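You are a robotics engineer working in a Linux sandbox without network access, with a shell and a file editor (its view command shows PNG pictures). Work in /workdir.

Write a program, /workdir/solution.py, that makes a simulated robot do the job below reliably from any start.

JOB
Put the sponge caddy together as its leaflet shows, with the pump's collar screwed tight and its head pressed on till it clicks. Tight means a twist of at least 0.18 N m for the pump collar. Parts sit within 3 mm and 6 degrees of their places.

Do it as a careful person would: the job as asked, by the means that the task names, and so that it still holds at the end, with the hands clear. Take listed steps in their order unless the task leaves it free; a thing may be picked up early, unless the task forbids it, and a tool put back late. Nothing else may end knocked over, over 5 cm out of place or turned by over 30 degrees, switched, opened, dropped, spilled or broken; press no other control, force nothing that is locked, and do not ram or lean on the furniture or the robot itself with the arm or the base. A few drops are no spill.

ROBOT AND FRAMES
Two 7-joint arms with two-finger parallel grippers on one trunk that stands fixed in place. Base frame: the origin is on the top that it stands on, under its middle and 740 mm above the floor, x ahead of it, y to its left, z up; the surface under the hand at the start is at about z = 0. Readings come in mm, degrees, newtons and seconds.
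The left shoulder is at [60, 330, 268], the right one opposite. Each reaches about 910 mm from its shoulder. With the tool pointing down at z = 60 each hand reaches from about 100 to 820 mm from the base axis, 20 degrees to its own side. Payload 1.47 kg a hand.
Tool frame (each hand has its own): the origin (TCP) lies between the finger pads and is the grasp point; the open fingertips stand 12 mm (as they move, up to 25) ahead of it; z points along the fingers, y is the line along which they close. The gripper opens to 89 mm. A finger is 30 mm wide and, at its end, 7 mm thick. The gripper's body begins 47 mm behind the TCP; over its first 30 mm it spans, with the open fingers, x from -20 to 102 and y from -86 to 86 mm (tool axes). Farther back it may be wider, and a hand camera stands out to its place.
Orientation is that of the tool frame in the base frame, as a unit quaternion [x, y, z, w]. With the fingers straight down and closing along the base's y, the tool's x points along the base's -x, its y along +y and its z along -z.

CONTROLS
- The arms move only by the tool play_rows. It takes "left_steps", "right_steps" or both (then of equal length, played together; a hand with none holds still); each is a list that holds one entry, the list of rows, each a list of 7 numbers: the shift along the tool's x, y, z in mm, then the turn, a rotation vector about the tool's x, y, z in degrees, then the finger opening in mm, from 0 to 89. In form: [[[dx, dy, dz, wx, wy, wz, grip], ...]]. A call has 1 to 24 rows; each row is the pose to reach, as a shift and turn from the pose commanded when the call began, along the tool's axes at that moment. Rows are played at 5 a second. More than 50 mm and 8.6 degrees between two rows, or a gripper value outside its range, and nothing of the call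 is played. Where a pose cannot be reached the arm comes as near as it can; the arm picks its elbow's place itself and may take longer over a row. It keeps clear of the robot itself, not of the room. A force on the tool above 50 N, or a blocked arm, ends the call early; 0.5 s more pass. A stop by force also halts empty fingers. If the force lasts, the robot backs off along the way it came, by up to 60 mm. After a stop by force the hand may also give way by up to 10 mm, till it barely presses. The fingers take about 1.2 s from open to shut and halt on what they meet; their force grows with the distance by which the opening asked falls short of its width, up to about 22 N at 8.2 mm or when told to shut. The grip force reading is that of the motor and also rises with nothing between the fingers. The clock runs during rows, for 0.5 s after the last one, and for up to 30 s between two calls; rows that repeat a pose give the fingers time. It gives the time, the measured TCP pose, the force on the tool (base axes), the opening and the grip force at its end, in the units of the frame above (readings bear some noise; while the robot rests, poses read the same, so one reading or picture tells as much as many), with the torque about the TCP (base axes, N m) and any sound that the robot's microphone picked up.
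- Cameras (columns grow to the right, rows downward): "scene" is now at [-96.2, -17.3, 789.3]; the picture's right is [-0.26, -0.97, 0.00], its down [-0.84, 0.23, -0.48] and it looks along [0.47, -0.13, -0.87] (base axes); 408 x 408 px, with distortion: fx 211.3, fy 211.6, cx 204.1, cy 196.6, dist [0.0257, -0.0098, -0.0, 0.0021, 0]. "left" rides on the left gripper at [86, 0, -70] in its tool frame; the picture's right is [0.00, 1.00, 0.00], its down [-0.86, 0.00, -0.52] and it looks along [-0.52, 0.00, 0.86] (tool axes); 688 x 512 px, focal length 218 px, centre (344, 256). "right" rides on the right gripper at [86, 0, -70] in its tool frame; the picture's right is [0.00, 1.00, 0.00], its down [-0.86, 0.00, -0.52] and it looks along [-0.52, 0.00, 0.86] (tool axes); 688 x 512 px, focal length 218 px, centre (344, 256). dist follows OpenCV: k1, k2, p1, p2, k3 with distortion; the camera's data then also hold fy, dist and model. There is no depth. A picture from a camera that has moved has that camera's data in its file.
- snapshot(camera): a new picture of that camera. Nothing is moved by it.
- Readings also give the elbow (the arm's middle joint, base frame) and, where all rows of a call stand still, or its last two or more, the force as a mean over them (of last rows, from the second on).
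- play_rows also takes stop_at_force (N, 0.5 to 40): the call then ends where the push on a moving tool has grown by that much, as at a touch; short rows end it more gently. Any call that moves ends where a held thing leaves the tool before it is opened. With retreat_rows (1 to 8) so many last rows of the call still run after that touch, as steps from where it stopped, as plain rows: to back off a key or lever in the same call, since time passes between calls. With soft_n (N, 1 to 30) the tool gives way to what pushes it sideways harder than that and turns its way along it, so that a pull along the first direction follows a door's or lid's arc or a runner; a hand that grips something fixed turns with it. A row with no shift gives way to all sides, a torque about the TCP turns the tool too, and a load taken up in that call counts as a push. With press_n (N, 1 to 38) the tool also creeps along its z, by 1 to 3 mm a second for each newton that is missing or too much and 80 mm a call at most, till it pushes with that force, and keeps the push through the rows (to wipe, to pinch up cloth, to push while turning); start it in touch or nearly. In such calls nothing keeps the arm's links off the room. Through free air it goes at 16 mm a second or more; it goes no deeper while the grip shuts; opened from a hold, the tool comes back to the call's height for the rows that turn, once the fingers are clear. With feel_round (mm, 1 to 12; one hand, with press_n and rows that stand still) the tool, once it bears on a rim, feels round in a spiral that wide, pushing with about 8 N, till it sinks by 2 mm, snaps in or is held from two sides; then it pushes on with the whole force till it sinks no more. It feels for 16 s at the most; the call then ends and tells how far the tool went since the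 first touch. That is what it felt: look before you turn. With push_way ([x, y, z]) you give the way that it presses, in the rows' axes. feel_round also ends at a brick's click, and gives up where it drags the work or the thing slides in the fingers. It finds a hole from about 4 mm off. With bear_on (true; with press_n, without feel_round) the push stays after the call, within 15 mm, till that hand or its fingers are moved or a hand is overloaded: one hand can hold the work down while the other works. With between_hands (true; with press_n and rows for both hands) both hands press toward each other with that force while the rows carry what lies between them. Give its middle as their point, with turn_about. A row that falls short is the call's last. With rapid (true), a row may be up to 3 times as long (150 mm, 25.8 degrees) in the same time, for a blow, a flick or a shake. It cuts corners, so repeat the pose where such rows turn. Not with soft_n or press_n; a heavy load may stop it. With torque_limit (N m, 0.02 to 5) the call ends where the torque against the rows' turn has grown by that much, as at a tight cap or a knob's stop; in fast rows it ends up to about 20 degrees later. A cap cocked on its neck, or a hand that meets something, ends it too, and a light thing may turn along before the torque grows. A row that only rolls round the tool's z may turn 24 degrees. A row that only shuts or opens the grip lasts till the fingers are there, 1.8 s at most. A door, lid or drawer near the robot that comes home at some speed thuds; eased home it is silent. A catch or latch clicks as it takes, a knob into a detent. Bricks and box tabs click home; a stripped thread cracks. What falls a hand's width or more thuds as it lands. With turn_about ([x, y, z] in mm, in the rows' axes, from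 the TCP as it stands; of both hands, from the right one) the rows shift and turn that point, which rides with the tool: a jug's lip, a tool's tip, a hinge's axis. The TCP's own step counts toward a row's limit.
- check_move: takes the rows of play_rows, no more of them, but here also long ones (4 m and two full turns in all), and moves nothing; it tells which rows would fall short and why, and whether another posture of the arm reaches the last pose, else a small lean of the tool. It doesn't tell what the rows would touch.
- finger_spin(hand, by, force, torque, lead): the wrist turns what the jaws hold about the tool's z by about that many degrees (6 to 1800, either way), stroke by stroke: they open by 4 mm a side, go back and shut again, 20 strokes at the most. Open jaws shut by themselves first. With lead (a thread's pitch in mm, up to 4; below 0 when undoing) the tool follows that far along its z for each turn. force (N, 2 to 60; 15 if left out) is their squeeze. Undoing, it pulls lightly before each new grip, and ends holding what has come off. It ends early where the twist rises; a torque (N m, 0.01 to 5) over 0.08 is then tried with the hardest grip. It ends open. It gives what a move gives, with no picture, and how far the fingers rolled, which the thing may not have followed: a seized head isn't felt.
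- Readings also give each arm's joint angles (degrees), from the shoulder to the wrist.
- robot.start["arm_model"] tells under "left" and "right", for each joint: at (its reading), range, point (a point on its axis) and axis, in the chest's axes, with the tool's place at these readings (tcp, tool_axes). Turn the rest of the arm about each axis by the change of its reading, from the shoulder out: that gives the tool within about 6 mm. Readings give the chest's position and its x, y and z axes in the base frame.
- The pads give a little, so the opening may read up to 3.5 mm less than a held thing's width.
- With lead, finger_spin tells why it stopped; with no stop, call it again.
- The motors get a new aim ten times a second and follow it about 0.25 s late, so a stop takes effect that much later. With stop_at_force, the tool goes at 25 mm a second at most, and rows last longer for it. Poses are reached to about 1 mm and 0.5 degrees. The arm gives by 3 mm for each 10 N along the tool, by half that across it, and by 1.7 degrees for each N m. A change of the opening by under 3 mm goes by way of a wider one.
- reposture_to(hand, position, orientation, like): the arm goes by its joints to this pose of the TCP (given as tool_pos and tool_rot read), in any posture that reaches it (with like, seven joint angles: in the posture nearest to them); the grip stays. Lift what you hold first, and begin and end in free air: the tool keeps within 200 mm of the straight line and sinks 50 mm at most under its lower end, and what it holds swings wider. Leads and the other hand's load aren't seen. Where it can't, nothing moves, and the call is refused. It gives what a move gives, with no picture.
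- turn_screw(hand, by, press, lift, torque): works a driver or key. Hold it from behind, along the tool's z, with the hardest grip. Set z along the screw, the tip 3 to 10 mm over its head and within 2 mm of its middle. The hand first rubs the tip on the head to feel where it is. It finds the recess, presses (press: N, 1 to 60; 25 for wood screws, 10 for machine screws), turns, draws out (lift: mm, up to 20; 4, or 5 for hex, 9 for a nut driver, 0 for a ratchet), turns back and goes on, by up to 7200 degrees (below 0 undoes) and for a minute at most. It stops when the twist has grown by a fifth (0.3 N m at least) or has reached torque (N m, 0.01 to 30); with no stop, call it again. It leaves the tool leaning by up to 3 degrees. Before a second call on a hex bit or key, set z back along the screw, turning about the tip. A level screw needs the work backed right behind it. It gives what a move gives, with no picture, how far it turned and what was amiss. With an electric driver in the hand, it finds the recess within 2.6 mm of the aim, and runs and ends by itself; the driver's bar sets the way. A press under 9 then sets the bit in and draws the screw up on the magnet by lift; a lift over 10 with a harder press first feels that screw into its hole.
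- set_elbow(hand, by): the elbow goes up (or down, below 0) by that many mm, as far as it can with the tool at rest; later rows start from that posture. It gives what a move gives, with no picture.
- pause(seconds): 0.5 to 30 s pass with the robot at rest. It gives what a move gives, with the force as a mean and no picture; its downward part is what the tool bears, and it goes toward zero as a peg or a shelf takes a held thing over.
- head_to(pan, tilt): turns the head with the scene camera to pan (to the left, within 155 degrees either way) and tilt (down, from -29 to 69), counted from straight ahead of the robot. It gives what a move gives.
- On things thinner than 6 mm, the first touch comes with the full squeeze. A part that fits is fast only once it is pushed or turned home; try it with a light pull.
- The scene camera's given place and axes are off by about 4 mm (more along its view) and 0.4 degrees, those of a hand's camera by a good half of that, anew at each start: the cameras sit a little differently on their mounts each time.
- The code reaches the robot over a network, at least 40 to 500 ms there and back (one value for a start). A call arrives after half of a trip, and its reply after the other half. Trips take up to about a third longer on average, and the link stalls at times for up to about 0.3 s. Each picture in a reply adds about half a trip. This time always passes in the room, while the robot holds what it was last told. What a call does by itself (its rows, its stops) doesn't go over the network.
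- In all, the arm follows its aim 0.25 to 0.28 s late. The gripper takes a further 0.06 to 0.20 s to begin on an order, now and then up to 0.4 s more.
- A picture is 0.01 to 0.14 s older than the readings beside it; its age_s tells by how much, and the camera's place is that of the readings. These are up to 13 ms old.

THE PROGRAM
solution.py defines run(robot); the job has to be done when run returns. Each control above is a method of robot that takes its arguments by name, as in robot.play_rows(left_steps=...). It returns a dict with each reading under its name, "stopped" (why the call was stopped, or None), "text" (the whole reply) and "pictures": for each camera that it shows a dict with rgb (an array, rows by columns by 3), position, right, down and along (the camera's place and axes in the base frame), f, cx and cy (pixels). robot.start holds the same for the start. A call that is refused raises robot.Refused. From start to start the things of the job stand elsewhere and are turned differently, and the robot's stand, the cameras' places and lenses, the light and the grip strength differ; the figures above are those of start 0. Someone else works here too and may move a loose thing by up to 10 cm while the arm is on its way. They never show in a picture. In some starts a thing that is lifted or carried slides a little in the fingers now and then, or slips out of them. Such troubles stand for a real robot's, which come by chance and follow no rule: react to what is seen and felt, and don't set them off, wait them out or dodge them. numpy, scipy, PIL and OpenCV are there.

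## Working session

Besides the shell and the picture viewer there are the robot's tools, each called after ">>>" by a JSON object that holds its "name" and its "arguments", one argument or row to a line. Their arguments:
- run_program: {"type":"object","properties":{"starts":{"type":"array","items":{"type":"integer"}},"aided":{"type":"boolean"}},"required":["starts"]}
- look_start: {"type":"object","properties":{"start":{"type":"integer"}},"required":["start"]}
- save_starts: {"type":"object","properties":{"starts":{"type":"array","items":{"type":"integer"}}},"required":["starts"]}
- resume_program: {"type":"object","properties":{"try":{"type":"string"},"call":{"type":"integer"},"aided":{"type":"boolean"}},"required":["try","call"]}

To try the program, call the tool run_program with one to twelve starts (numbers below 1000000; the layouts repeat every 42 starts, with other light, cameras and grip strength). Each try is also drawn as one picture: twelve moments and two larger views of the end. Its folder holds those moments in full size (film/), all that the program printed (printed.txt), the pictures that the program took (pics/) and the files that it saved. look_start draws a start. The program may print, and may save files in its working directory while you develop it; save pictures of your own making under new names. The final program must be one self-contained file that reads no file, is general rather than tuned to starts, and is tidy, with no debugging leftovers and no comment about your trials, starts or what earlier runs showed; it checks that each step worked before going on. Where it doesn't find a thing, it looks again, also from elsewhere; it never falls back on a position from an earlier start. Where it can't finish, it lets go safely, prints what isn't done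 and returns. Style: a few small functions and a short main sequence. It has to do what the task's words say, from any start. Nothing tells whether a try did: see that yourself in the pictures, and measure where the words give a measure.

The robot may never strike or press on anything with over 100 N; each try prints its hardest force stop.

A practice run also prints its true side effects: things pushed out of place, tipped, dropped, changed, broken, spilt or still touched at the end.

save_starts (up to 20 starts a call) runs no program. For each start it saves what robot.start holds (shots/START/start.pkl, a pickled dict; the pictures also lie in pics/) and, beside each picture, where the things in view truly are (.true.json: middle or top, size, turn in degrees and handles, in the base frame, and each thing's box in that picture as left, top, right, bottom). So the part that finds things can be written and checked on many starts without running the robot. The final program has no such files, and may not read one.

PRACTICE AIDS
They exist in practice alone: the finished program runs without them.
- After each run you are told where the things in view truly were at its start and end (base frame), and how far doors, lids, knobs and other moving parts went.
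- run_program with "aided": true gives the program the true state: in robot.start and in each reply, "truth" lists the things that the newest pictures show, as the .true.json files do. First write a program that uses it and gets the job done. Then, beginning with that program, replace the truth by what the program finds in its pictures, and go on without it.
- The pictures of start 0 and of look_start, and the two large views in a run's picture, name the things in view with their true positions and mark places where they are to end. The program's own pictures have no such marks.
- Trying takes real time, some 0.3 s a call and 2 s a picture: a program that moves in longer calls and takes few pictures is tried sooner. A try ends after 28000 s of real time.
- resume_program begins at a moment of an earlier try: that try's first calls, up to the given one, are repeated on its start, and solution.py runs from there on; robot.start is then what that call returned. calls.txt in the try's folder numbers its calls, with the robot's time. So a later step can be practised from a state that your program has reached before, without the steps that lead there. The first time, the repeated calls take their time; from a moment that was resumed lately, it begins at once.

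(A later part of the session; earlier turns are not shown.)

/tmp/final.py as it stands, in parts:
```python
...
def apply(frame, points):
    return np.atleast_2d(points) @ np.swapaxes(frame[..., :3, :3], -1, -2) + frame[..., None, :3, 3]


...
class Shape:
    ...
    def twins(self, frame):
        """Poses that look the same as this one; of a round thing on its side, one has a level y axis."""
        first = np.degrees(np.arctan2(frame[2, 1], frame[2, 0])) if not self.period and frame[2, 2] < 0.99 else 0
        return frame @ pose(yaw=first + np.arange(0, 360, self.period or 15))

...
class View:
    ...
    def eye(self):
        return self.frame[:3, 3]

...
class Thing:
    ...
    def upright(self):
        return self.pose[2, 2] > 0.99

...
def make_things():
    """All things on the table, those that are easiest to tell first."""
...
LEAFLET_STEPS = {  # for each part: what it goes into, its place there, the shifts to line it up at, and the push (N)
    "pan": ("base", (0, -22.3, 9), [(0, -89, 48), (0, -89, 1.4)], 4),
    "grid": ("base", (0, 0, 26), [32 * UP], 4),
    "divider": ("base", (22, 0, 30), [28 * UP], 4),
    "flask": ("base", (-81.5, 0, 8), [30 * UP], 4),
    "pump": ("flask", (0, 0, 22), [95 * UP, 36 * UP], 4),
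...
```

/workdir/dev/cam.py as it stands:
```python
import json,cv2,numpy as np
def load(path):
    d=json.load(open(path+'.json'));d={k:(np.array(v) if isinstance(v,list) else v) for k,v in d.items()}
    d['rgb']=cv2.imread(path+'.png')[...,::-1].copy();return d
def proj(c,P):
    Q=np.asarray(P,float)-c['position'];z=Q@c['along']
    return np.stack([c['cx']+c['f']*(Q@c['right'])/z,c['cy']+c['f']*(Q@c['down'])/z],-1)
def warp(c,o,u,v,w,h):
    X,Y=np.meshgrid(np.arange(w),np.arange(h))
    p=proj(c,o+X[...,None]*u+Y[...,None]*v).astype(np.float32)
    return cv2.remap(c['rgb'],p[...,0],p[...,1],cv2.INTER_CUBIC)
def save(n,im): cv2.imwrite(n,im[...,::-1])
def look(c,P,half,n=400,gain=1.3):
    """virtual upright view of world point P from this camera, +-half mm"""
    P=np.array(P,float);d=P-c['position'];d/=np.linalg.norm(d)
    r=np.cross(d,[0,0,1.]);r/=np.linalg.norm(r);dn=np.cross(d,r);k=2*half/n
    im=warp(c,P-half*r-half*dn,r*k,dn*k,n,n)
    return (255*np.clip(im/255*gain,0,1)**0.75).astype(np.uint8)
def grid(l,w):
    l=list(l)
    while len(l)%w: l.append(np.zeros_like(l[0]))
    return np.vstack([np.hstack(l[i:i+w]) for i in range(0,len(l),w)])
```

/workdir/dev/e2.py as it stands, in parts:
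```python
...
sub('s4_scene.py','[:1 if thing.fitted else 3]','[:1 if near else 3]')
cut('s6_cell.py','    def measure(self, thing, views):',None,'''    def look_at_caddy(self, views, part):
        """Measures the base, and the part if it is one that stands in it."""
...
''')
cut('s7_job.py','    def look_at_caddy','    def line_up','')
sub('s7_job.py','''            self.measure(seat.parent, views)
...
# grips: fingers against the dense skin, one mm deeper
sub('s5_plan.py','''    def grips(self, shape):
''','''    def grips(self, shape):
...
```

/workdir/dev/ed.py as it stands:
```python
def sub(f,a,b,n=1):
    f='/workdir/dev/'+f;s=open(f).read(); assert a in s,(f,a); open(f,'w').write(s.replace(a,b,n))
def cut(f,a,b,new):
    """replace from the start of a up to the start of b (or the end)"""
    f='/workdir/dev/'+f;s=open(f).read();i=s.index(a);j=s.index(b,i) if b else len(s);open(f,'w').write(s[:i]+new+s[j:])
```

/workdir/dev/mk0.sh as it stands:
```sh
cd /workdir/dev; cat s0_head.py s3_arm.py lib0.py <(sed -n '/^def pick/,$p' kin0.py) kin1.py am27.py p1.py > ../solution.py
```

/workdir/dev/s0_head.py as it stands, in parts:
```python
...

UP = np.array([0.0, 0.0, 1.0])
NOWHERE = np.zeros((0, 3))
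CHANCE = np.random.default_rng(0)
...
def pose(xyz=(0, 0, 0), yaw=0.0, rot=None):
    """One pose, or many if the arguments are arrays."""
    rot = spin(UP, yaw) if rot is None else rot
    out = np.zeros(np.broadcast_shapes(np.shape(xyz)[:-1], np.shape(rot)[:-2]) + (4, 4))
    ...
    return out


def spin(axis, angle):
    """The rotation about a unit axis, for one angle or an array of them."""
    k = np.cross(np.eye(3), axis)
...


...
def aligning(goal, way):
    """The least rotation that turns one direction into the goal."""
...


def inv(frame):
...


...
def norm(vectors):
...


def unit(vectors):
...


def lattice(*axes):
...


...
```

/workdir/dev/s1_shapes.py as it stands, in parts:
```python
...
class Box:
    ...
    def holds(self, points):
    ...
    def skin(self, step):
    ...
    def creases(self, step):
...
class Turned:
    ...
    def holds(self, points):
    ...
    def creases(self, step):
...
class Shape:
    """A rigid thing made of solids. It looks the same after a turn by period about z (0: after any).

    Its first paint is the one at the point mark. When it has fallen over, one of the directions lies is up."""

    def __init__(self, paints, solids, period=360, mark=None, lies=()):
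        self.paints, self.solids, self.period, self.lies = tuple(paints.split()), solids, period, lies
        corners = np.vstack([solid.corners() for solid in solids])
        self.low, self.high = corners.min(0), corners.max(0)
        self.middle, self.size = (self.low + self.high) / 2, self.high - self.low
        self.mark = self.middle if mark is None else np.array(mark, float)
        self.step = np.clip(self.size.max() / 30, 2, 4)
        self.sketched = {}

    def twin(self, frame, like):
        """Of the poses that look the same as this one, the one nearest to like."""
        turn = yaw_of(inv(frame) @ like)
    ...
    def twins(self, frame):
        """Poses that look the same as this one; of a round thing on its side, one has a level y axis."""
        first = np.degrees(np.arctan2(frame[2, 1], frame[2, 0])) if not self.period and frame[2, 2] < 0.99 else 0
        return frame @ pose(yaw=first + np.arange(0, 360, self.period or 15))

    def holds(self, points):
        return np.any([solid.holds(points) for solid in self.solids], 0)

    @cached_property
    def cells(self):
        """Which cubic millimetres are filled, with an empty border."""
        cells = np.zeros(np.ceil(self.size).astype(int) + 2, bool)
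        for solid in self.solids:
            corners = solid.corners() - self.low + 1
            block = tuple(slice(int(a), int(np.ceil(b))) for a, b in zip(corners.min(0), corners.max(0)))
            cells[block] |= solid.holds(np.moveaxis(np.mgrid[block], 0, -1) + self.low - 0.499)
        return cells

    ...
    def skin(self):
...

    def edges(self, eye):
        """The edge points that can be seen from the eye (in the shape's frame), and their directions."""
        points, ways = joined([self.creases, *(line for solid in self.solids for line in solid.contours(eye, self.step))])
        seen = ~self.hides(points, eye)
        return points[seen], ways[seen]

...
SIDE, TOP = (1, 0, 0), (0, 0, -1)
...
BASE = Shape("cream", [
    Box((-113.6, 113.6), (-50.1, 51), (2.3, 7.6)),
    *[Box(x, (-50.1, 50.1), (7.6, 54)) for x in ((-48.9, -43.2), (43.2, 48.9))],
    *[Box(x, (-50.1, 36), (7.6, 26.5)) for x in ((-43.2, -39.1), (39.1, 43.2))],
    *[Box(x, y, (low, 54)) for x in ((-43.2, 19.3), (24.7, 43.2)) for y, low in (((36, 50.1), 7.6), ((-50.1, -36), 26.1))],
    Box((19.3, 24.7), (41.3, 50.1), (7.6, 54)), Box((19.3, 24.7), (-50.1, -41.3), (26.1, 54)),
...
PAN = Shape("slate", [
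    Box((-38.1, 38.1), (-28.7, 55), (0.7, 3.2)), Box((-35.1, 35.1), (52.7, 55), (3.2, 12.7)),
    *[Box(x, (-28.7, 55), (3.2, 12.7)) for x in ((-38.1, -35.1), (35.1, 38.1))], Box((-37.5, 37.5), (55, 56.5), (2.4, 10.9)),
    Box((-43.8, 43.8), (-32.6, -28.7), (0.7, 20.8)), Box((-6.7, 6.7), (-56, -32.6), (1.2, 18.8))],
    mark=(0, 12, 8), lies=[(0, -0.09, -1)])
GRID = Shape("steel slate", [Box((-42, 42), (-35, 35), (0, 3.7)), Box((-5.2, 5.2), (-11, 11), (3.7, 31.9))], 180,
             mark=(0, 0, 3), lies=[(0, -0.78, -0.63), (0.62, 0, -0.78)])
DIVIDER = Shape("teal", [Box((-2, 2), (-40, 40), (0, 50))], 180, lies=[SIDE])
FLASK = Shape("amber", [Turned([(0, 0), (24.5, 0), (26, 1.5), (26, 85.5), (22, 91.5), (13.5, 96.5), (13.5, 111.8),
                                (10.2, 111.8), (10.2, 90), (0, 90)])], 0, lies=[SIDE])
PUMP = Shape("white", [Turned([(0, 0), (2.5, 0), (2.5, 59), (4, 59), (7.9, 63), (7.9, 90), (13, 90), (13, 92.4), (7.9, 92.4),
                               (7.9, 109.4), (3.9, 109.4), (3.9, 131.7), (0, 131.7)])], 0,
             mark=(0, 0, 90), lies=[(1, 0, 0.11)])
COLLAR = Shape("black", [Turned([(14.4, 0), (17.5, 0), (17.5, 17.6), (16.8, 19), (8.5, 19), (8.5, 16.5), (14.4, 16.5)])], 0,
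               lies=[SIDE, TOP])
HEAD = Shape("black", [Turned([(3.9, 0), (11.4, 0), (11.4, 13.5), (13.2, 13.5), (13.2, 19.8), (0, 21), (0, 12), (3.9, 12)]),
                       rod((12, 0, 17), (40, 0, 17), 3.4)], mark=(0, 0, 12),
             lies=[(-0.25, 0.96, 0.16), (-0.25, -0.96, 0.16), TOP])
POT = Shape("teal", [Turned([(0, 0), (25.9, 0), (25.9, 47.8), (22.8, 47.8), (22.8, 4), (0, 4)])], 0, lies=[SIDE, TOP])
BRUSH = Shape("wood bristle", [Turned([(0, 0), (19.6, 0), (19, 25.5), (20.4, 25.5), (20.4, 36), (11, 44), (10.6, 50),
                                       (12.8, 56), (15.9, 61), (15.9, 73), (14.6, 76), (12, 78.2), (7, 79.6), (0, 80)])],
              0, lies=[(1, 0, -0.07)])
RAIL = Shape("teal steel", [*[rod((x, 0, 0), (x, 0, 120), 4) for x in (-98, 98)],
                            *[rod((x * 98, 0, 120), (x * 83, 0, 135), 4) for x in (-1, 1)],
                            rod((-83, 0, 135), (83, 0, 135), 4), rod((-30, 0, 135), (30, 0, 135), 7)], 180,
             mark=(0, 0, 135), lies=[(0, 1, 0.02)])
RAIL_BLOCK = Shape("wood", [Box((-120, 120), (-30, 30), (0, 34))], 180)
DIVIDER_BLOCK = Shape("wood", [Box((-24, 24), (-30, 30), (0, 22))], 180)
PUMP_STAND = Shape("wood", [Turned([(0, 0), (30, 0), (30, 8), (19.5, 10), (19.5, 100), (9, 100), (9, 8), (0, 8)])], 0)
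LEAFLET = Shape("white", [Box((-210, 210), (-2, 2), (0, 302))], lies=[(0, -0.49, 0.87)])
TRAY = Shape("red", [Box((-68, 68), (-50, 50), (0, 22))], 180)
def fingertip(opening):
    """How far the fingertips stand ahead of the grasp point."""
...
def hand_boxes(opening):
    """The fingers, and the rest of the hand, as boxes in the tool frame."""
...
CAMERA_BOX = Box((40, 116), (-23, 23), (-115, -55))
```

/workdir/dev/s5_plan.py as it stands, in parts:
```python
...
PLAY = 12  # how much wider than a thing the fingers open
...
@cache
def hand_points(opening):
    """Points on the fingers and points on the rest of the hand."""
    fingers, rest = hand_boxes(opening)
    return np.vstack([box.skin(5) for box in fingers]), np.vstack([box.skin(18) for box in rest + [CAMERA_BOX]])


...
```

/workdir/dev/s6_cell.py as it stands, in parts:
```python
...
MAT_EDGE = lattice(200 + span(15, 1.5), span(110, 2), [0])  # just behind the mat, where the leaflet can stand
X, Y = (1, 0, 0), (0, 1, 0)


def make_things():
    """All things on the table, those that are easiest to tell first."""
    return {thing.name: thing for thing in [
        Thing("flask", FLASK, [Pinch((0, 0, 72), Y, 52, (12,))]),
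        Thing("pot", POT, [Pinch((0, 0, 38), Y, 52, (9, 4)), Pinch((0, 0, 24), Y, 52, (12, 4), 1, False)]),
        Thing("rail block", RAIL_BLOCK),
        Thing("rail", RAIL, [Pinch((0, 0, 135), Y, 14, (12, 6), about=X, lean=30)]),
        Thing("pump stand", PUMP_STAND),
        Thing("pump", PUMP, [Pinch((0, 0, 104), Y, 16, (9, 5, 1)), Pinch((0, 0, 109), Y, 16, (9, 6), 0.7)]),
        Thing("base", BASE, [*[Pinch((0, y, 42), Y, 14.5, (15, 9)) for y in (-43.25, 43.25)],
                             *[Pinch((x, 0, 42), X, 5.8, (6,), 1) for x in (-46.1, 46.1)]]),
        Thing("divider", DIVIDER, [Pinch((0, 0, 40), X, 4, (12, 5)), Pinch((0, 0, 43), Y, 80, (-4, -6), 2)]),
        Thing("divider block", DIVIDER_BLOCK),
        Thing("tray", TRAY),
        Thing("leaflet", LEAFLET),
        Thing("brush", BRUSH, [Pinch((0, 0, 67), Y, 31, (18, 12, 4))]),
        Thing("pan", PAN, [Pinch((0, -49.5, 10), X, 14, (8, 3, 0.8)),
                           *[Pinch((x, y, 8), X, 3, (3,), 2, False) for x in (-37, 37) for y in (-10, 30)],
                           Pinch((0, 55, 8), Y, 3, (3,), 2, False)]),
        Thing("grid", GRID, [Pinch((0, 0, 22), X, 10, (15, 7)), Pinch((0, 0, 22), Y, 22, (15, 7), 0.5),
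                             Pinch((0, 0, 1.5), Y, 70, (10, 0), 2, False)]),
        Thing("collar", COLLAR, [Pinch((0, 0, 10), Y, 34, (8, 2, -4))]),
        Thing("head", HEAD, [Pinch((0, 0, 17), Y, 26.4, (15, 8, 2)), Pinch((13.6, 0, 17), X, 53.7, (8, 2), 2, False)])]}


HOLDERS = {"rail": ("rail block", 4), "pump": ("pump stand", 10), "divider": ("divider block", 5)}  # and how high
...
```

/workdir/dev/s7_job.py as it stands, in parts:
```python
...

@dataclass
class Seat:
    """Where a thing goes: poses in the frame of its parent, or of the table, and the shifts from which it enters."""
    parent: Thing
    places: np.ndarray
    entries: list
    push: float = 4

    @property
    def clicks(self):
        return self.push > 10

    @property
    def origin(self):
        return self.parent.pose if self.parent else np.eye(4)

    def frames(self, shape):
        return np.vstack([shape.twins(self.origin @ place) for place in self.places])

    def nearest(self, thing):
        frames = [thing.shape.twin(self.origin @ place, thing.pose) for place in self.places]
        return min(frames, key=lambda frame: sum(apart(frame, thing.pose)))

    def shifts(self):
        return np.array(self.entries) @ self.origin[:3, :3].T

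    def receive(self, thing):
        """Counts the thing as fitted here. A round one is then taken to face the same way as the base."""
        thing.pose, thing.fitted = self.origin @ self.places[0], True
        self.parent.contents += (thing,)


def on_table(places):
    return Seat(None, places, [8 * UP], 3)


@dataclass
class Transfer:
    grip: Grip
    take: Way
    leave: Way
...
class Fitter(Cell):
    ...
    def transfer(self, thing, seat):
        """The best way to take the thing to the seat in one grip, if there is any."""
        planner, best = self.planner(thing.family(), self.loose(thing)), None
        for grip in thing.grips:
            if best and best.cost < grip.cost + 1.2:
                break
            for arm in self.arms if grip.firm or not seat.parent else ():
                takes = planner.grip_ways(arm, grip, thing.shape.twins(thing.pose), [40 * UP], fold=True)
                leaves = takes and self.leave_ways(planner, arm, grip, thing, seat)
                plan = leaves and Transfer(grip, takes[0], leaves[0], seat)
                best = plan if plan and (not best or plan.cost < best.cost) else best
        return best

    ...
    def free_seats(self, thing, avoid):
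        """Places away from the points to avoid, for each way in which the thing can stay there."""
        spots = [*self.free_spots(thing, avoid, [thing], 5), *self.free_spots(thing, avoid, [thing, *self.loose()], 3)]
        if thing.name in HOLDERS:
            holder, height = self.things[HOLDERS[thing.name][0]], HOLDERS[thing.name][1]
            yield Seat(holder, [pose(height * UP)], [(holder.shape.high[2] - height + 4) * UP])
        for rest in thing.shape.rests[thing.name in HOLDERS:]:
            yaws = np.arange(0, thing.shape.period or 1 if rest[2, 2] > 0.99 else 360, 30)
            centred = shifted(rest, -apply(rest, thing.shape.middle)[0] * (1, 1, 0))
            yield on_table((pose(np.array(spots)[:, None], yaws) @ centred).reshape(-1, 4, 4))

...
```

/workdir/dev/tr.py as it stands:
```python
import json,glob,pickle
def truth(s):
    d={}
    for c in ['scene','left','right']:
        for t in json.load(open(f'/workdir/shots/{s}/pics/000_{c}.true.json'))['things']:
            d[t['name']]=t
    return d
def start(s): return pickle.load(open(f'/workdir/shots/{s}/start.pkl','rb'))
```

```bash
cd /workdir/dev; cat > t32.py <<'E'
"""which grips clear the table in which rest; best common grip between rests"""
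from dv import *
th=make_things()
def free(g,fr):
    T=fr@g.tool
    if T[2,2]>-0.3: return None
    f,r=hand_points(round(g.opening));f,r=apply(T,f)[:,2].min(),apply(T,r)[:,2].min()
    if f<0.4 or r<3 or T[2,3]<=12+50*abs(T[2,1]): return None
    return np.degrees(np.arccos(-T[2,2].clip(-1,1))),f
for n in sys.argv[1:] or LEAFLET_STEPS:
    t=th[n];t0=time.time();print(n,len(t.grips),'grips',round(time.time()-t0,1),'s')
    R=t.shape.rests;F=[[min([x for x in (free(g,fr) for fr in t.shape.twins(r)) if x],default=None) for g in t.grips] for r in R]
    for i in range(len(R)):
        ok=[(round(f[0]),round(g.cost,1),round(f[1],1),g.width) for f,g in zip(F[i],t.grips) if f]
        print('  rest',i,len(ok),'(tilt,cost,tip z,width)',sorted(ok)[:4])
        if i:
            up=[(np.degrees(np.arccos(-g.tool[2,2].clip(-1,1))),f,g) for f,g in zip(F[i],t.grips) if f and g.firm]
            print('     direct',sorted((round(max(u,f[0])),round(f[0]),round(u),round(g.cost,1)) for u,f,g in up)[:3])
        for j in range(i):
            print('     ->',j,sorted((round(max(a[0],b[0])),round(a[0]),round(b[0]),round(g.cost,1),round(a[1],1),round(b[1],1)) for a,b,g in zip(F[i],F[j],t.grips) if a and b)[:3])
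E
python t32.py 2>&1 | sed 's/np.float64//g; s/(\([0-9.]*\))/\1/g'
```

```text
pan 76 grips 0.2 s
  rest 0 20 (tilt,cost,tip z,width) [(0, 0.0, 2.2, 14), (0, 0.0, 2.2, 14), (0, 0.6, 7.2, 14), (0, 0.6, 7.2, 14)]
  rest 1 12 (tilt,cost,tip z,width) [(10, 5.5, 2.3, 14), (10, 5.5, 2.3, 14), (10, 6.1, 7.3, 14), (10, 6.1, 7.3, 14)]
     direct [(135, 40, 135, 5.1), (135, 40, 135, 5.7), (150, 25, 150, 5.6)]
     -> 0 []
grid 80 grips 0.2 s
  rest 0 19 (tilt,cost,tip z,width) [(0, 0.0, 6.9, 10), (0, 0.5, 7.6, 22), (0, 0.6, 14.9, 10), (0, 1.1, 15.6, 22)]
  rest 1 1 (tilt,cost,tip z,width) [(39, 3.6, 0.8, 10)]
     direct [(90, 39, 90, 3.6)]
     -> 0 []
  rest 2 24 (tilt,cost,tip z,width) [(7, 6.5, 20.0, 70), (7, 6.5, 20.0, 70), (7, 7.1, 30.0, 70), (7, 7.1, 30.0, 70)]
     direct []
     -> 0 []
     -> 1 []
divider 77 grips 0.1 s
  rest 0 32 (tilt,cost,tip z,width) [(0, 0.0, 27.6, 4), (0, 0.6, 34.6, 4), (0, 2.0, 50.5, 80), (0, 2.6, 52.5, 80)]
  rest 1 20 (tilt,cost,tip z,width) [(0, 5.0, 9.5, 80), (0, 5.0, 9.5, 80), (0, 5.6, 11.5, 80), (0, 5.6, 11.5, 80)]
     direct [(60, 30, 60, 4.0), (60, 30, 60, 4.0), (60, 30, 60, 4.6)]
     -> 0 [(60, 30, 60, 4.0, 1.0, 33.8), (60, 30, 60, 4.6, 2.7, 34.8)]
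flask 19 grips 0.1 s
  rest 0 9 (tilt,cost,tip z,width) [(0, 0.0, 62.4, 52), (15, 0.5, 58.9, 52), (15, 0.5, 58.9, 52), (30, 1.0, 56.2, 52)]
  rest 1 13 (tilt,cost,tip z,width) [(0, 3.0, 16.3, 52), (0, 3.0, 16.3, 52), (15, 2.5, 12.8, 52), (15, 2.5, 12.8, 52)]
     direct [(45, 45, 45, 1.5), (60, 30, 60, 2.0), (60, 30, 60, 2.0)]
     -> 0 [(45, 45, 45, 1.5, 8.5, 54.6), (60, 30, 60, 2.0, 10.1, 54.2), (60, 30, 60, 2.0, 10.1, 54.2)]
pump 36 grips 0.1 s
  rest 0 28 (tilt,cost,tip z,width) [(0, 0.0, 95.3, 16), (0, 0.6, 99.3, 16), (0, 0.7, 100.3, 16), (0, 1.2, 103.3, 16)]
  rest 1 14 (tilt,cost,tip z,width) [(6, 3.7, 4.5, 16), (6, 3.7, 4.5, 16), (6, 4.3, 7.5, 16), (6, 4.3, 7.5, 16)]
     direct [(45, 39, 45, 2.7), (45, 39, 45, 2.7), (45, 39, 45, 2.8)]
     -> 0 [(45, 39, 45, 2.7, 4.3, 92.9), (45, 39, 45, 2.7, 4.3, 92.9), (45, 39, 45, 2.8, 1.0, 94.3)]
collar 69 grips 0.1 s
  rest 0 12 (tilt,cost,tip z,width) [(0, 0.0, 3.3, 34), (0, 0.6, 9.3, 34), (0, 1.2, 15.3, 34), (15, 1.1, 5.4, 34)]
  rest 1 42 (tilt,cost,tip z,width) [(0, 3.0, 10.8, 34), (0, 3.0, 10.8, 34), (0, 3.6, 16.8, 34), (0, 3.6, 16.8, 34)]
     direct [(45, 45, 45, 1.5), (45, 45, 45, 2.1), (45, 45, 45, 2.7)]
     -> 0 [(60, 60, 30, 1.6, 4.2, 1.9), (60, 60, 30, 2.2, 7.2, 7.1)]
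  rest 2 9 (tilt,cost,tip z,width) [(15, 6.1, 4.4, 34), (15, 6.1, 4.4, 34), (15, 6.7, 10.2, 34), (15, 6.7, 10.2, 34)]
     direct [(135, 45, 135, 5.7), (150, 30, 150, 5.6), (150, 30, 150, 5.6)]
     -> 0 []
     -> 1 [(60, 30, 60, 5.6, 0.9, 4.2), (60, 30, 60, 6.2, 6.1, 7.2)]
head 230 grips 0.2 s
  rest 0 58 (tilt,cost,tip z,width) [(0, 0.0, 2.8, 26.4), (0, 0.0, 2.8, 26.4), (0, 0.6, 9.8, 26.4), (0, 0.6, 9.8, 26.4)]
  rest 1 0 (tilt,cost,tip z,width) []
     direct []
     -> 0 []
  rest 2 0 (tilt,cost,tip z,width) []
     direct []
     -> 0 []
     -> 1 []
  rest 3 0 (tilt,cost,tip z,width) []
     direct []
     -> 0 []
     -> 1 []
     -> 2 []
pot 92 grips 0.4 s
  rest 0 30 (tilt,cost,tip z,width) [(0, 0.0, 31.4, 52), (0, 0.6, 36.4, 52), (0, 1.0, 14.4, 52), (0, 1.6, 22.4, 52)]
  rest 1 56 (tilt,cost,tip z,width) [(0, 3.0, 19.3, 52), (0, 3.0, 19.3, 52), (0, 3.6, 24.3, 52), (0, 3.6, 24.3, 52)]
     direct [(45, 45, 45, 1.5), (45, 45, 45, 2.1), (60, 30, 60, 2.0)]
     -> 0 [(45, 45, 45, 1.5, 10.6, 22.7), (45, 45, 45, 2.1, 14.2, 26.3), (60, 30, 60, 2.0, 12.7, 21.7)]
  rest 2 16 (tilt,cost,tip z,width) [(15, 6.1, 4.4, 52), (15, 6.1, 4.4, 52), (15, 6.5, 10.7, 52), (15, 6.5, 10.7, 52)]
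     direct [(150, 30, 150, 5.6), (150, 30, 150, 5.6), (165, 15, 165, 6.1)]
     -> 0 []
     -> 1 [(60, 30, 60, 5.6, 0.9, 12.1), (60, 30, 60, 6.0, 8.0, 8.1), (60, 30, 60, 6.6, 14.9, 12.1)]
brush 51 grips 0.1 s
  rest 0 25 (tilt,cost,tip z,width) [(0, 0.0, 50.1, 31), (0, 0.6, 56.1, 31), (0, 1.2, 64.1, 31), (15, 0.5, 46.8, 31)]
  rest 1 22 (tilt,cost,tip z,width) [(4, 3.6, 6.2, 31), (4, 3.6, 6.2, 31), (4, 4.2, 14.2, 31), (4, 4.2, 14.2, 31)]
     direct [(49, 49, 45, 2.7), (60, 34, 60, 2.6), (60, 34, 60, 2.6)]
     -> 0 [(49, 49, 45, 2.7, 4.9, 54.4), (60, 34, 60, 2.6, 0.7, 48.6), (60, 34, 60, 3.2, 7.4, 52.6)]
rail 42 grips 0.1 s
  rest 0 18 (tilt,cost,tip z,width) [(0, 1.0, 123.2, 14), (0, 1.6, 129.2, 14), (15, 0.5, 118.4, 14), (15, 0.5, 118.4, 14)]
  rest 1 2 (tilt,cost,tip z,width) [(1, 2.6, 0.7, 14), (1, 2.6, 0.7, 14)]
     direct [(90, 1, 90, 2.6), (90, 1, 90, 2.6)]
     -> 0 []
```

```bash
cd /workdir/dev; python - <<'E'
from ed import *
cut('s5_plan.py','@dataclass\nclass Grip:','@cache\ndef hand_points','''@dataclass
class Grip:
    tool: np.ndarray  # in the thing's frame
    width: float
    cost: float
    firm: bool  # whether the thing can be fitted with it, or only set down
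    play: float = PLAY

    @property
    def opening(self):
        return min(self.width + self.play, 89)


@dataclass
class Pinch:
    """A place where a shape can be gripped, with the fingertips going past its centre by one of the bites."""
    centre: tuple
    closing: tuple
    width: float
    bites: tuple
    cost: float = 0
    firm: bool = True
    about: tuple = None  # the axis to tilt the hand about, if not the closing line
    lean: float = 0  # the best tilt

    def tips(self, floors, axes):
        """Where the fingertips can go, from the centre, and at what cost. Close to a floor, their corners do the work."""
        yield from ((bite * axes[:, 2], 0.6 * rank) for rank, bite in enumerate(self.bites))
        for up, height in zip(floors[:, :3], floors @ (*self.centre, 1)):
            side, askew, ahead = up @ axes
            if 1.5 < height < 18 and abs(askew) < 0.1 and ahead < -0.4:
                yield 15 * np.sign(side) * (abs(side) > 0.1) * axes[:, 0] - min(height - 1.2, 11) * up, 0.3

    def grips(self, shape):
        near = shape.skin[norm(shape.skin - self.centre) < 40]
        floors = np.unique(np.vstack([shape.twins(rest)[:, 2] for rest in shape.rests]).round(3), axis=0)
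        for tilt, sense in lattice(np.arange(-165, 181, 15), (1,) if shape.period < 360 else (1, -1)):
            turn = spin(self.about or self.closing, tilt)
            across, ahead = sense * turn @ self.closing, turn @ (X if self.closing == Z else -UP)
            axes = np.column_stack([np.cross(across, ahead), across, ahead])
            for tip, cost in self.tips(floors[floors[:, 2] < 0.99], axes):
                tool = pose(self.centre + tip - ahead * fingertip(self.width), rot=axes)
                points = apply(inv(tool @ pose([(0, 0, -back) for back in (0, 20, 40)])), shape.hull).reshape(-1, 3)
                points = np.vstack([points, apply(inv(tool), near) - UP])
                if not any(box.holds(points).any() for box in sum(hand_boxes(self.width + 1.5), [CAMERA_BOX])):
                    yield Grip(tool, self.width, self.cost + cost + abs(abs(tilt) - self.lean) / 30, self.firm)


def spare(centre, closing, width, *bites, cost=2):
    """A pinch that only serves to set a thing down elsewhere."""
    return Pinch(centre, closing, width, bites, cost, False)


''')
sub('s0_head.py','UP = np.array([0.0, 0.0, 1.0])\n','X, Y, Z = (1, 0, 0), (0, 1, 0), (0, 0, 1)\nUP = np.array(Z, float)\n')
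sub('s6_cell.py','X, Y = (1, 0, 0), (0, 1, 0)\n','')
cut('s6_cell.py','        Thing("flask"','\n\nHOLDERS','''        Thing("flask", FLASK, [Pinch((0, 0, 72), Y, 52, (12,)), spare((0, 0, 25), Y, 52, 9), spare((0, 0, 105), Y, 27, 6)]),
        Thing("pot", POT, [Pinch((0, 0, 38), Y, 52, (9, 4)), spare((0, 0, 24), Y, 52, 12, 4, cost=1),
                           spare((0, 24.4, 40), Y, 9, 5, cost=3)]),
        Thing("rail block", RAIL_BLOCK),
        Thing("rail", RAIL, [Pinch((0, 0, 135), Y, 14, (12, 6, 3), about=X, lean=30),
                             *[Pinch((x, 0, 135), Y, 14, (6, 3), 2, False, X) for x in (-28, 28)]]),
        Thing("pump stand", PUMP_STAND),
        Thing("pump", PUMP, [Pinch((0, 0, 104), Y, 16, (9, 5, 1)), Pinch((0, 0, 109), Y, 16, (9, 6), 0.7),
                             spare((0, 0, 70), Y, 16, 4), spare((0, 0, 127), Y, 8, 4), spare((0, 0, 40), Y, 5, 3)]),
        Thing("base", BASE, [*[Pinch((0, y, 42), Y, 14.5, (15, 9)) for y in (-43.25, 43.25)],
                             *[Pinch((x, 0, 42), X, 5.8, (6,), 1) for x in (-46.1, 46.1)]]),
        Thing("divider", DIVIDER, [Pinch((0, 0, 40), X, 4, (12, 5)), Pinch((0, 0, 41), Y, 80, (), 2),
                                   spare((0, 0, 10), X, 4, 5), *[spare((0, y, 25), Z, 50) for y in (-30, 0, 30)]]),
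        Thing("divider block", DIVIDER_BLOCK),
        Thing("tray", TRAY),
        Thing("leaflet", LEAFLET),
        Thing("brush", BRUSH, [Pinch((0, 0, 67), Y, 31, (18, 12, 4)), spare((0, 0, 31), Y, 41, 6)]),
        Thing("pan", PAN, [Pinch((0, -49.5, 10), X, 14, (8, 3, 0.8)), spare((0, 55, 8), Y, 3, 3),
                           *[spare((x, y, 8), X, 3, 3) for x in (-37, 37) for y in (-10, 30)],
                           *[spare((0, y, 7), X, 76, 4, cost=3) for y in (0, 40)]]),
        Thing("grid", GRID, [Pinch((0, 0, 22), X, 10, (15, 7)), Pinch((0, 0, 22), Y, 22, (15, 7), 0.5),
                             *[spare((x, 0, 2), Y, 70, 10, 0) for x in (-30, 0, 30)],
                             *[spare((x, y, 2), Z, 4, 5) for x, y in ((-30, 0), (30, 0), (0, -25), (0, 25))]]),
        Thing("collar", COLLAR, [Pinch((0, 0, 10), Y, 34, (8, 2, -4)), spare((0, 0, 9.5), Z, 19, 8)]),
        Thing("head", HEAD, [Pinch((0, 0, 17), Y, 26.4, (15, 8, 2)), spare((32, 0, 17), Y, 7, 2, cost=3),
                             *[spare((14.3, 4.9 * y, 17), (0.968, -0.252 * y, 0), 53, 2) for y in (-1, 1)],
                             spare((0, 0, 10.5), Z, 21, 8)])]}
''')
sub('s1_shapes.py','''When it has fallen over, one of the directions lies is up."""

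    def __init__(self, paints, solids, period=360, mark=None, lies=()):
        self.paints, self.solids, self.period, self.lies = tuple(paints.split()), solids, period, lies''','''When it has fallen over, one of the directions lies is up.
    Let go at the angle leans, it settles upright."""

    def __init__(self, paints, solids, period=360, mark=None, lies=(), leans=0):
        self.paints, self.solids, self.period = tuple(paints.split()), solids, period
        self.lies, self.leans = lies, leans''')
cut('s1_shapes.py','    @cached_property\n    def rests','    def edges(self','''    def lying(self, up):
        """The pose on a table with this direction up."""
        return pose((0, 0, -min(np.vstack([self.creases[0], self.skin]) @ unit(np.array(up)))), rot=aligning(UP, up))

    @cached_property
    def rests(self):
        """The poses in which the thing can be on a table, upright first."""
        return [np.eye(4)] + [self.lying(up) for up in self.lies]

    @cached_property
    def leanings(self):
        ups = spin(UP, np.arange(0, self.period or 1, 90)) @ spin(Y, self.leans) @ UP
        return [self.lying(up) for up in ups if self.leans]

''')
sub('s1_shapes.py','lies=[(0, -0.09, -1)])','lies=[(0, -0.09, -1)], leans=60)')
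sub('s1_shapes.py','(0.62, 0, -0.78)])','(0.62, 0, -0.78)], leans=55)')
sub('s1_shapes.py','               lies=[SIDE, TOP])\nHEAD','               lies=[SIDE, TOP], leans=30)\nHEAD')
sub('s1_shapes.py','(-0.25, -0.96, 0.16), TOP])','(-0.25, -0.96, 0.16), TOP], leans=20)')
sub('s7_job.py','''        for rest in thing.shape.rests[thing.name in HOLDERS:]:
''','''        upright, *fallen = thing.shape.rests
        for rest in [upright] * (thing.name not in HOLDERS) + thing.shape.leanings * (not thing.upright) + fallen:
''')
sub('s7_job.py','''            if best and best.cost < grip.cost + 1.2:
                break
''','''            if best and best.cost < grip.cost + 1.2:
                break
            grip = replace(grip, play=PLAY / 2) if self.setbacks > 3 else grip
''')
sub('t32.py','R=t.shape.rests;','R=t.shape.rests+t.shape.leanings;')
sub('t32.py','''    for i in range(len(R)):''','''    for i in range(len(t.shape.rests)):''')
sub('t32.py','''for j in range(i):
            print('     ->',j,sorted((round(max(a[0],b[0])),round(a[0]),round(b[0]),round(g.cost,1),round(a[1],1),round(b[1],1)) for a,b,g in zip(F[i],F[j],t.grips) if a and b)[:3])''','''for j in [*range(i),*range(len(t.shape.rests),len(R))] if i else ():
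            L=sorted((round(max(a[0],b[0])),round(a[0]),round(b[0]),round(g.cost,1),round(a[1],1),round(b[1],1),g.width) for a,b,g in zip(F[i],F[j],t.grips) if a and b)
            if L: print('     ->',j,len(L),L[:2])''')
sub('t32.py','sorted(ok)[:4]','[min(o for o in ok if o[3]==w) for w in sorted({o[3] for o in ok})]')
E
python t32.py 2>&1 | sed 's/np.float64//g; s/(\([0-9.]*\))/\1/g'; python - <<'E'
from dv import *
for r in HEAD.rests[1:3]: print(r[2], apply(r,[(40,0,17),(0,0,17),(14.3,4.9,17),(14.3,-4.9,17)])[:,2], r[2,:3]@np.array([(0.968,-0.252,0),(0.968,0.252,0)]).T)
E
```

```text
pan 194 grips 0.7 s
  rest 0 32 (tilt,cost,tip z,width) [(0, 2.0, 4.6, 3), (0, 0.0, 2.2, 14), (0, 3.0, 7.4, 76)]
  rest 1 69 (tilt,cost,tip z,width) [(5, 6.0, 3.5, 14), (5, 9.0, 6.7, 76)]
     direct [(120, 55, 120, 4.3), (135, 40, 135, 5.1), (135, 40, 135, 5.7)]
     -> 3 1 [(65, 65, 60, 7.3, 3.1, 65.9, 76)]
     -> 5 1 [(60, 55, 60, 4.3, 1.7, 74.3, 14)]
grid 228 grips 0.6 s
  rest 0 25 (tilt,cost,tip z,width) [(0, 0.0, 6.9, 10), (0, 0.5, 7.6, 22), (0, 2.6, 5.8, 70)]
  rest 1 19 (tilt,cost,tip z,width) [(39, 5.0, 14.7, 4), (39, 3.6, 0.8, 10)]
     direct [(90, 39, 90, 3.6)]
     -> 3 4 [(57, 57, 55, 3.5, 27.1, 15.1, 4), (57, 57, 55, 6.5, 27.1, 15.1, 4)]
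     -> 4 19 [(39, 39, 35, 3.6, 0.8, 26.9, 10), (39, 39, 35, 5.0, 14.7, 16.8, 4)]
  rest 2 96 (tilt,cost,tip z,width) [(52, 2.0, 31.0, 4), (7, 6.5, 1.0, 70)]
     direct []
     -> 3 34 [(50, 37, 50, 5.5, 13.6, 20.1, 70), (50, 37, 50, 5.5, 32.2, 44.7, 70)]
     -> 4 4 [(64, 64, 55, 3.5, 25.4, 9.4, 4), (64, 64, 55, 6.5, 25.4, 9.4, 4)]
divider 123 grips 0.3 s
  rest 0 23 (tilt,cost,tip z,width) [(0, 0.0, 27.6, 4), (30, 3.3, 29.0, 80)]
  rest 1 56 (tilt,cost,tip z,width) [(0, 2.3, 3.5, 50), (0, 5.3, 4.7, 80)]
     direct [(45, 45, 45, 3.8), (60, 30, 60, 4.3), (60, 30, 60, 4.3)]
     -> 0 2 [(60, 30, 60, 4.3, 4.2, 16.8, 80), (60, 60, 30, 3.3, 3.0, 29.0, 80)]
flask 40 grips 0.2 s
  rest 0 13 (tilt,cost,tip z,width) [(0, 2.0, 99.9, 27), (0, 0.0, 62.4, 52)]
  rest 1 26 (tilt,cost,tip z,width) [(0, 3.0, 16.3, 52)]
     direct [(45, 45, 45, 1.5), (60, 30, 60, 2.0), (60, 30, 60, 2.0)]
     -> 0 5 [(45, 45, 45, 1.5, 8.5, 54.6, 52), (60, 30, 60, 2.0, 10.1, 54.2, 52)]
pump 125 grips 0.2 s
  rest 0 50 (tilt,cost,tip z,width) [(30, 3.3, 24.1, 5), (0, 2.0, 122.8, 8), (0, 0.0, 95.3, 16)]
  rest 1 73 (tilt,cost,tip z,width) [(6, 5.0, 2.3, 5), (6, 5.0, 11.0, 8), (6, 3.3, 3.6, 16)]
     direct [(45, 39, 45, 2.7), (45, 39, 45, 2.7), (45, 39, 45, 2.8)]
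     -> 0 20 [(45, 39, 45, 2.7, 4.3, 92.9, 16), (45, 39, 45, 2.7, 4.3, 92.9, 16)]
collar 339 grips 0.5 s
  rest 0 12 (tilt,cost,tip z,width) [(0, 0.0, 3.3, 34)]
  rest 1 298 (tilt,cost,tip z,width) [(0, 2.0, 9.9, 19), (0, 3.0, 10.8, 34)]
     direct [(45, 45, 45, 1.5), (45, 45, 45, 1.8), (45, 45, 45, 2.1)]
     -> 0 2 [(60, 60, 30, 1.6, 4.2, 1.9, 34), (60, 60, 30, 2.2, 7.2, 7.1, 34)]
     -> 3 20 [(30, 30, 30, 2.0, 4.2, 4.1, 34), (30, 30, 30, 2.0, 4.2, 4.1, 34)]
  rest 2 19 (tilt,cost,tip z,width) [(0, 6.0, 2.3, 34)]
     direct [(120, 60, 120, 4.3), (135, 45, 135, 4.8), (135, 45, 135, 5.7)]
     -> 1 3 [(60, 30, 60, 5.6, 0.9, 4.2, 34), (60, 30, 60, 6.2, 6.1, 7.2, 34)]
head 422 grips 0.5 s
  rest 0 78 (tilt,cost,tip z,width) [(0, 3.0, 14.8, 7), (0, 0.0, 2.8, 26.4), (0, 2.0, 17.5, 53)]
  rest 1 22 (tilt,cost,tip z,width) [(9, 4.5, 1.7, 21), (6, 4.5, 4.7, 53)]
     direct []
     -> 0 3 [(51, 51, 30, 3.3, 2.8, 3.4, 53), (60, 21, 60, 4.0, 0.8, 4.2, 53)]
     -> 4 1 [(66, 66, 28, 2.8, 2.2, 3.8, 53)]
     -> 5 8 [(36, 36, 26, 3.8, 3.2, 1.9, 53), (36, 36, 26, 3.8, 3.2, 1.9, 53)]
     -> 7 1 [(66, 66, 35, 2.8, 2.2, 4.1, 53)]
  rest 2 22 (tilt,cost,tip z,width) [(9, 4.5, 1.7, 21), (6, 4.5, 4.7, 53)]
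     direct []
     -> 0 3 [(51, 51, 30, 3.3, 2.8, 3.4, 53), (60, 21, 60, 4.0, 0.8, 4.2, 53)]
     -> 4 1 [(66, 66, 28, 2.8, 2.2, 3.8, 53)]
     -> 5 1 [(66, 66, 35, 2.8, 2.2, 4.1, 53)]
     -> 7 8 [(36, 36, 26, 3.8, 3.2, 1.9, 53), (36, 36, 26, 3.8, 3.2, 1.9, 53)]
  rest 3 59 (tilt,cost,tip z,width) [(0, 9.0, 1.3, 7), (0, 6.3, 2.0, 26.4), (0, 8.0, 4.0, 53)]
     direct [(120, 60, 120, 4.3), (120, 60, 120, 4.3), (135, 45, 135, 4.8)]
pot 105 grips 0.4 s
  rest 0 30 (tilt,cost,tip z,width) [(0, 0.0, 31.4, 52)]
  rest 1 60 (tilt,cost,tip z,width) [(0, 3.0, 19.3, 52)]
     direct [(45, 45, 45, 1.5), (45, 45, 45, 2.1), (60, 30, 60, 2.0)]
     -> 0 10 [(45, 45, 45, 1.5, 10.6, 22.7, 52), (45, 45, 45, 2.1, 14.2, 26.3, 52)]
  rest 2 27 (tilt,cost,tip z,width) [(0, 6.0, 3.2, 52)]
     direct [(120, 60, 120, 4.3), (135, 45, 135, 4.8), (150, 30, 150, 5.3)]
     -> 1 7 [(60, 30, 60, 5.3, 3.3, 1.1, 52), (60, 30, 60, 5.6, 0.9, 12.1, 52)]
brush 75 grips 0.1 s
  rest 0 32 (tilt,cost,tip z,width) [(0, 0.0, 50.1, 31), (0, 2.0, 26.7, 41)]
  rest 1 37 (tilt,cost,tip z,width) [(4, 3.6, 6.2, 31), (4, 5.0, 15.3, 41)]
     direct [(49, 49, 45, 2.7), (60, 34, 60, 2.6), (60, 34, 60, 2.6)]
     -> 0 7 [(49, 49, 45, 2.7, 4.9, 54.4, 31), (60, 34, 60, 2.6, 0.7, 48.6, 31)]
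rail 159 grips 0.1 s
  rest 0 63 (tilt,cost,tip z,width) [(0, 1.0, 123.2, 14)]
  rest 1 18 (tilt,cost,tip z,width) [(1, 2.3, 1.0, 14)]
     direct [(90, 1, 90, 2.3), (90, 1, 90, 2.3), (90, 1, 90, 2.6)]
[-0.25  0.96  0.16 11.25] [ 4.01 13.96 15.08  5.72] [-0.48 -0.  ]
[-0.25 -0.96  0.16 11.25] [ 4.01 13.96  5.72 15.08] [-0.   -0.48]
```

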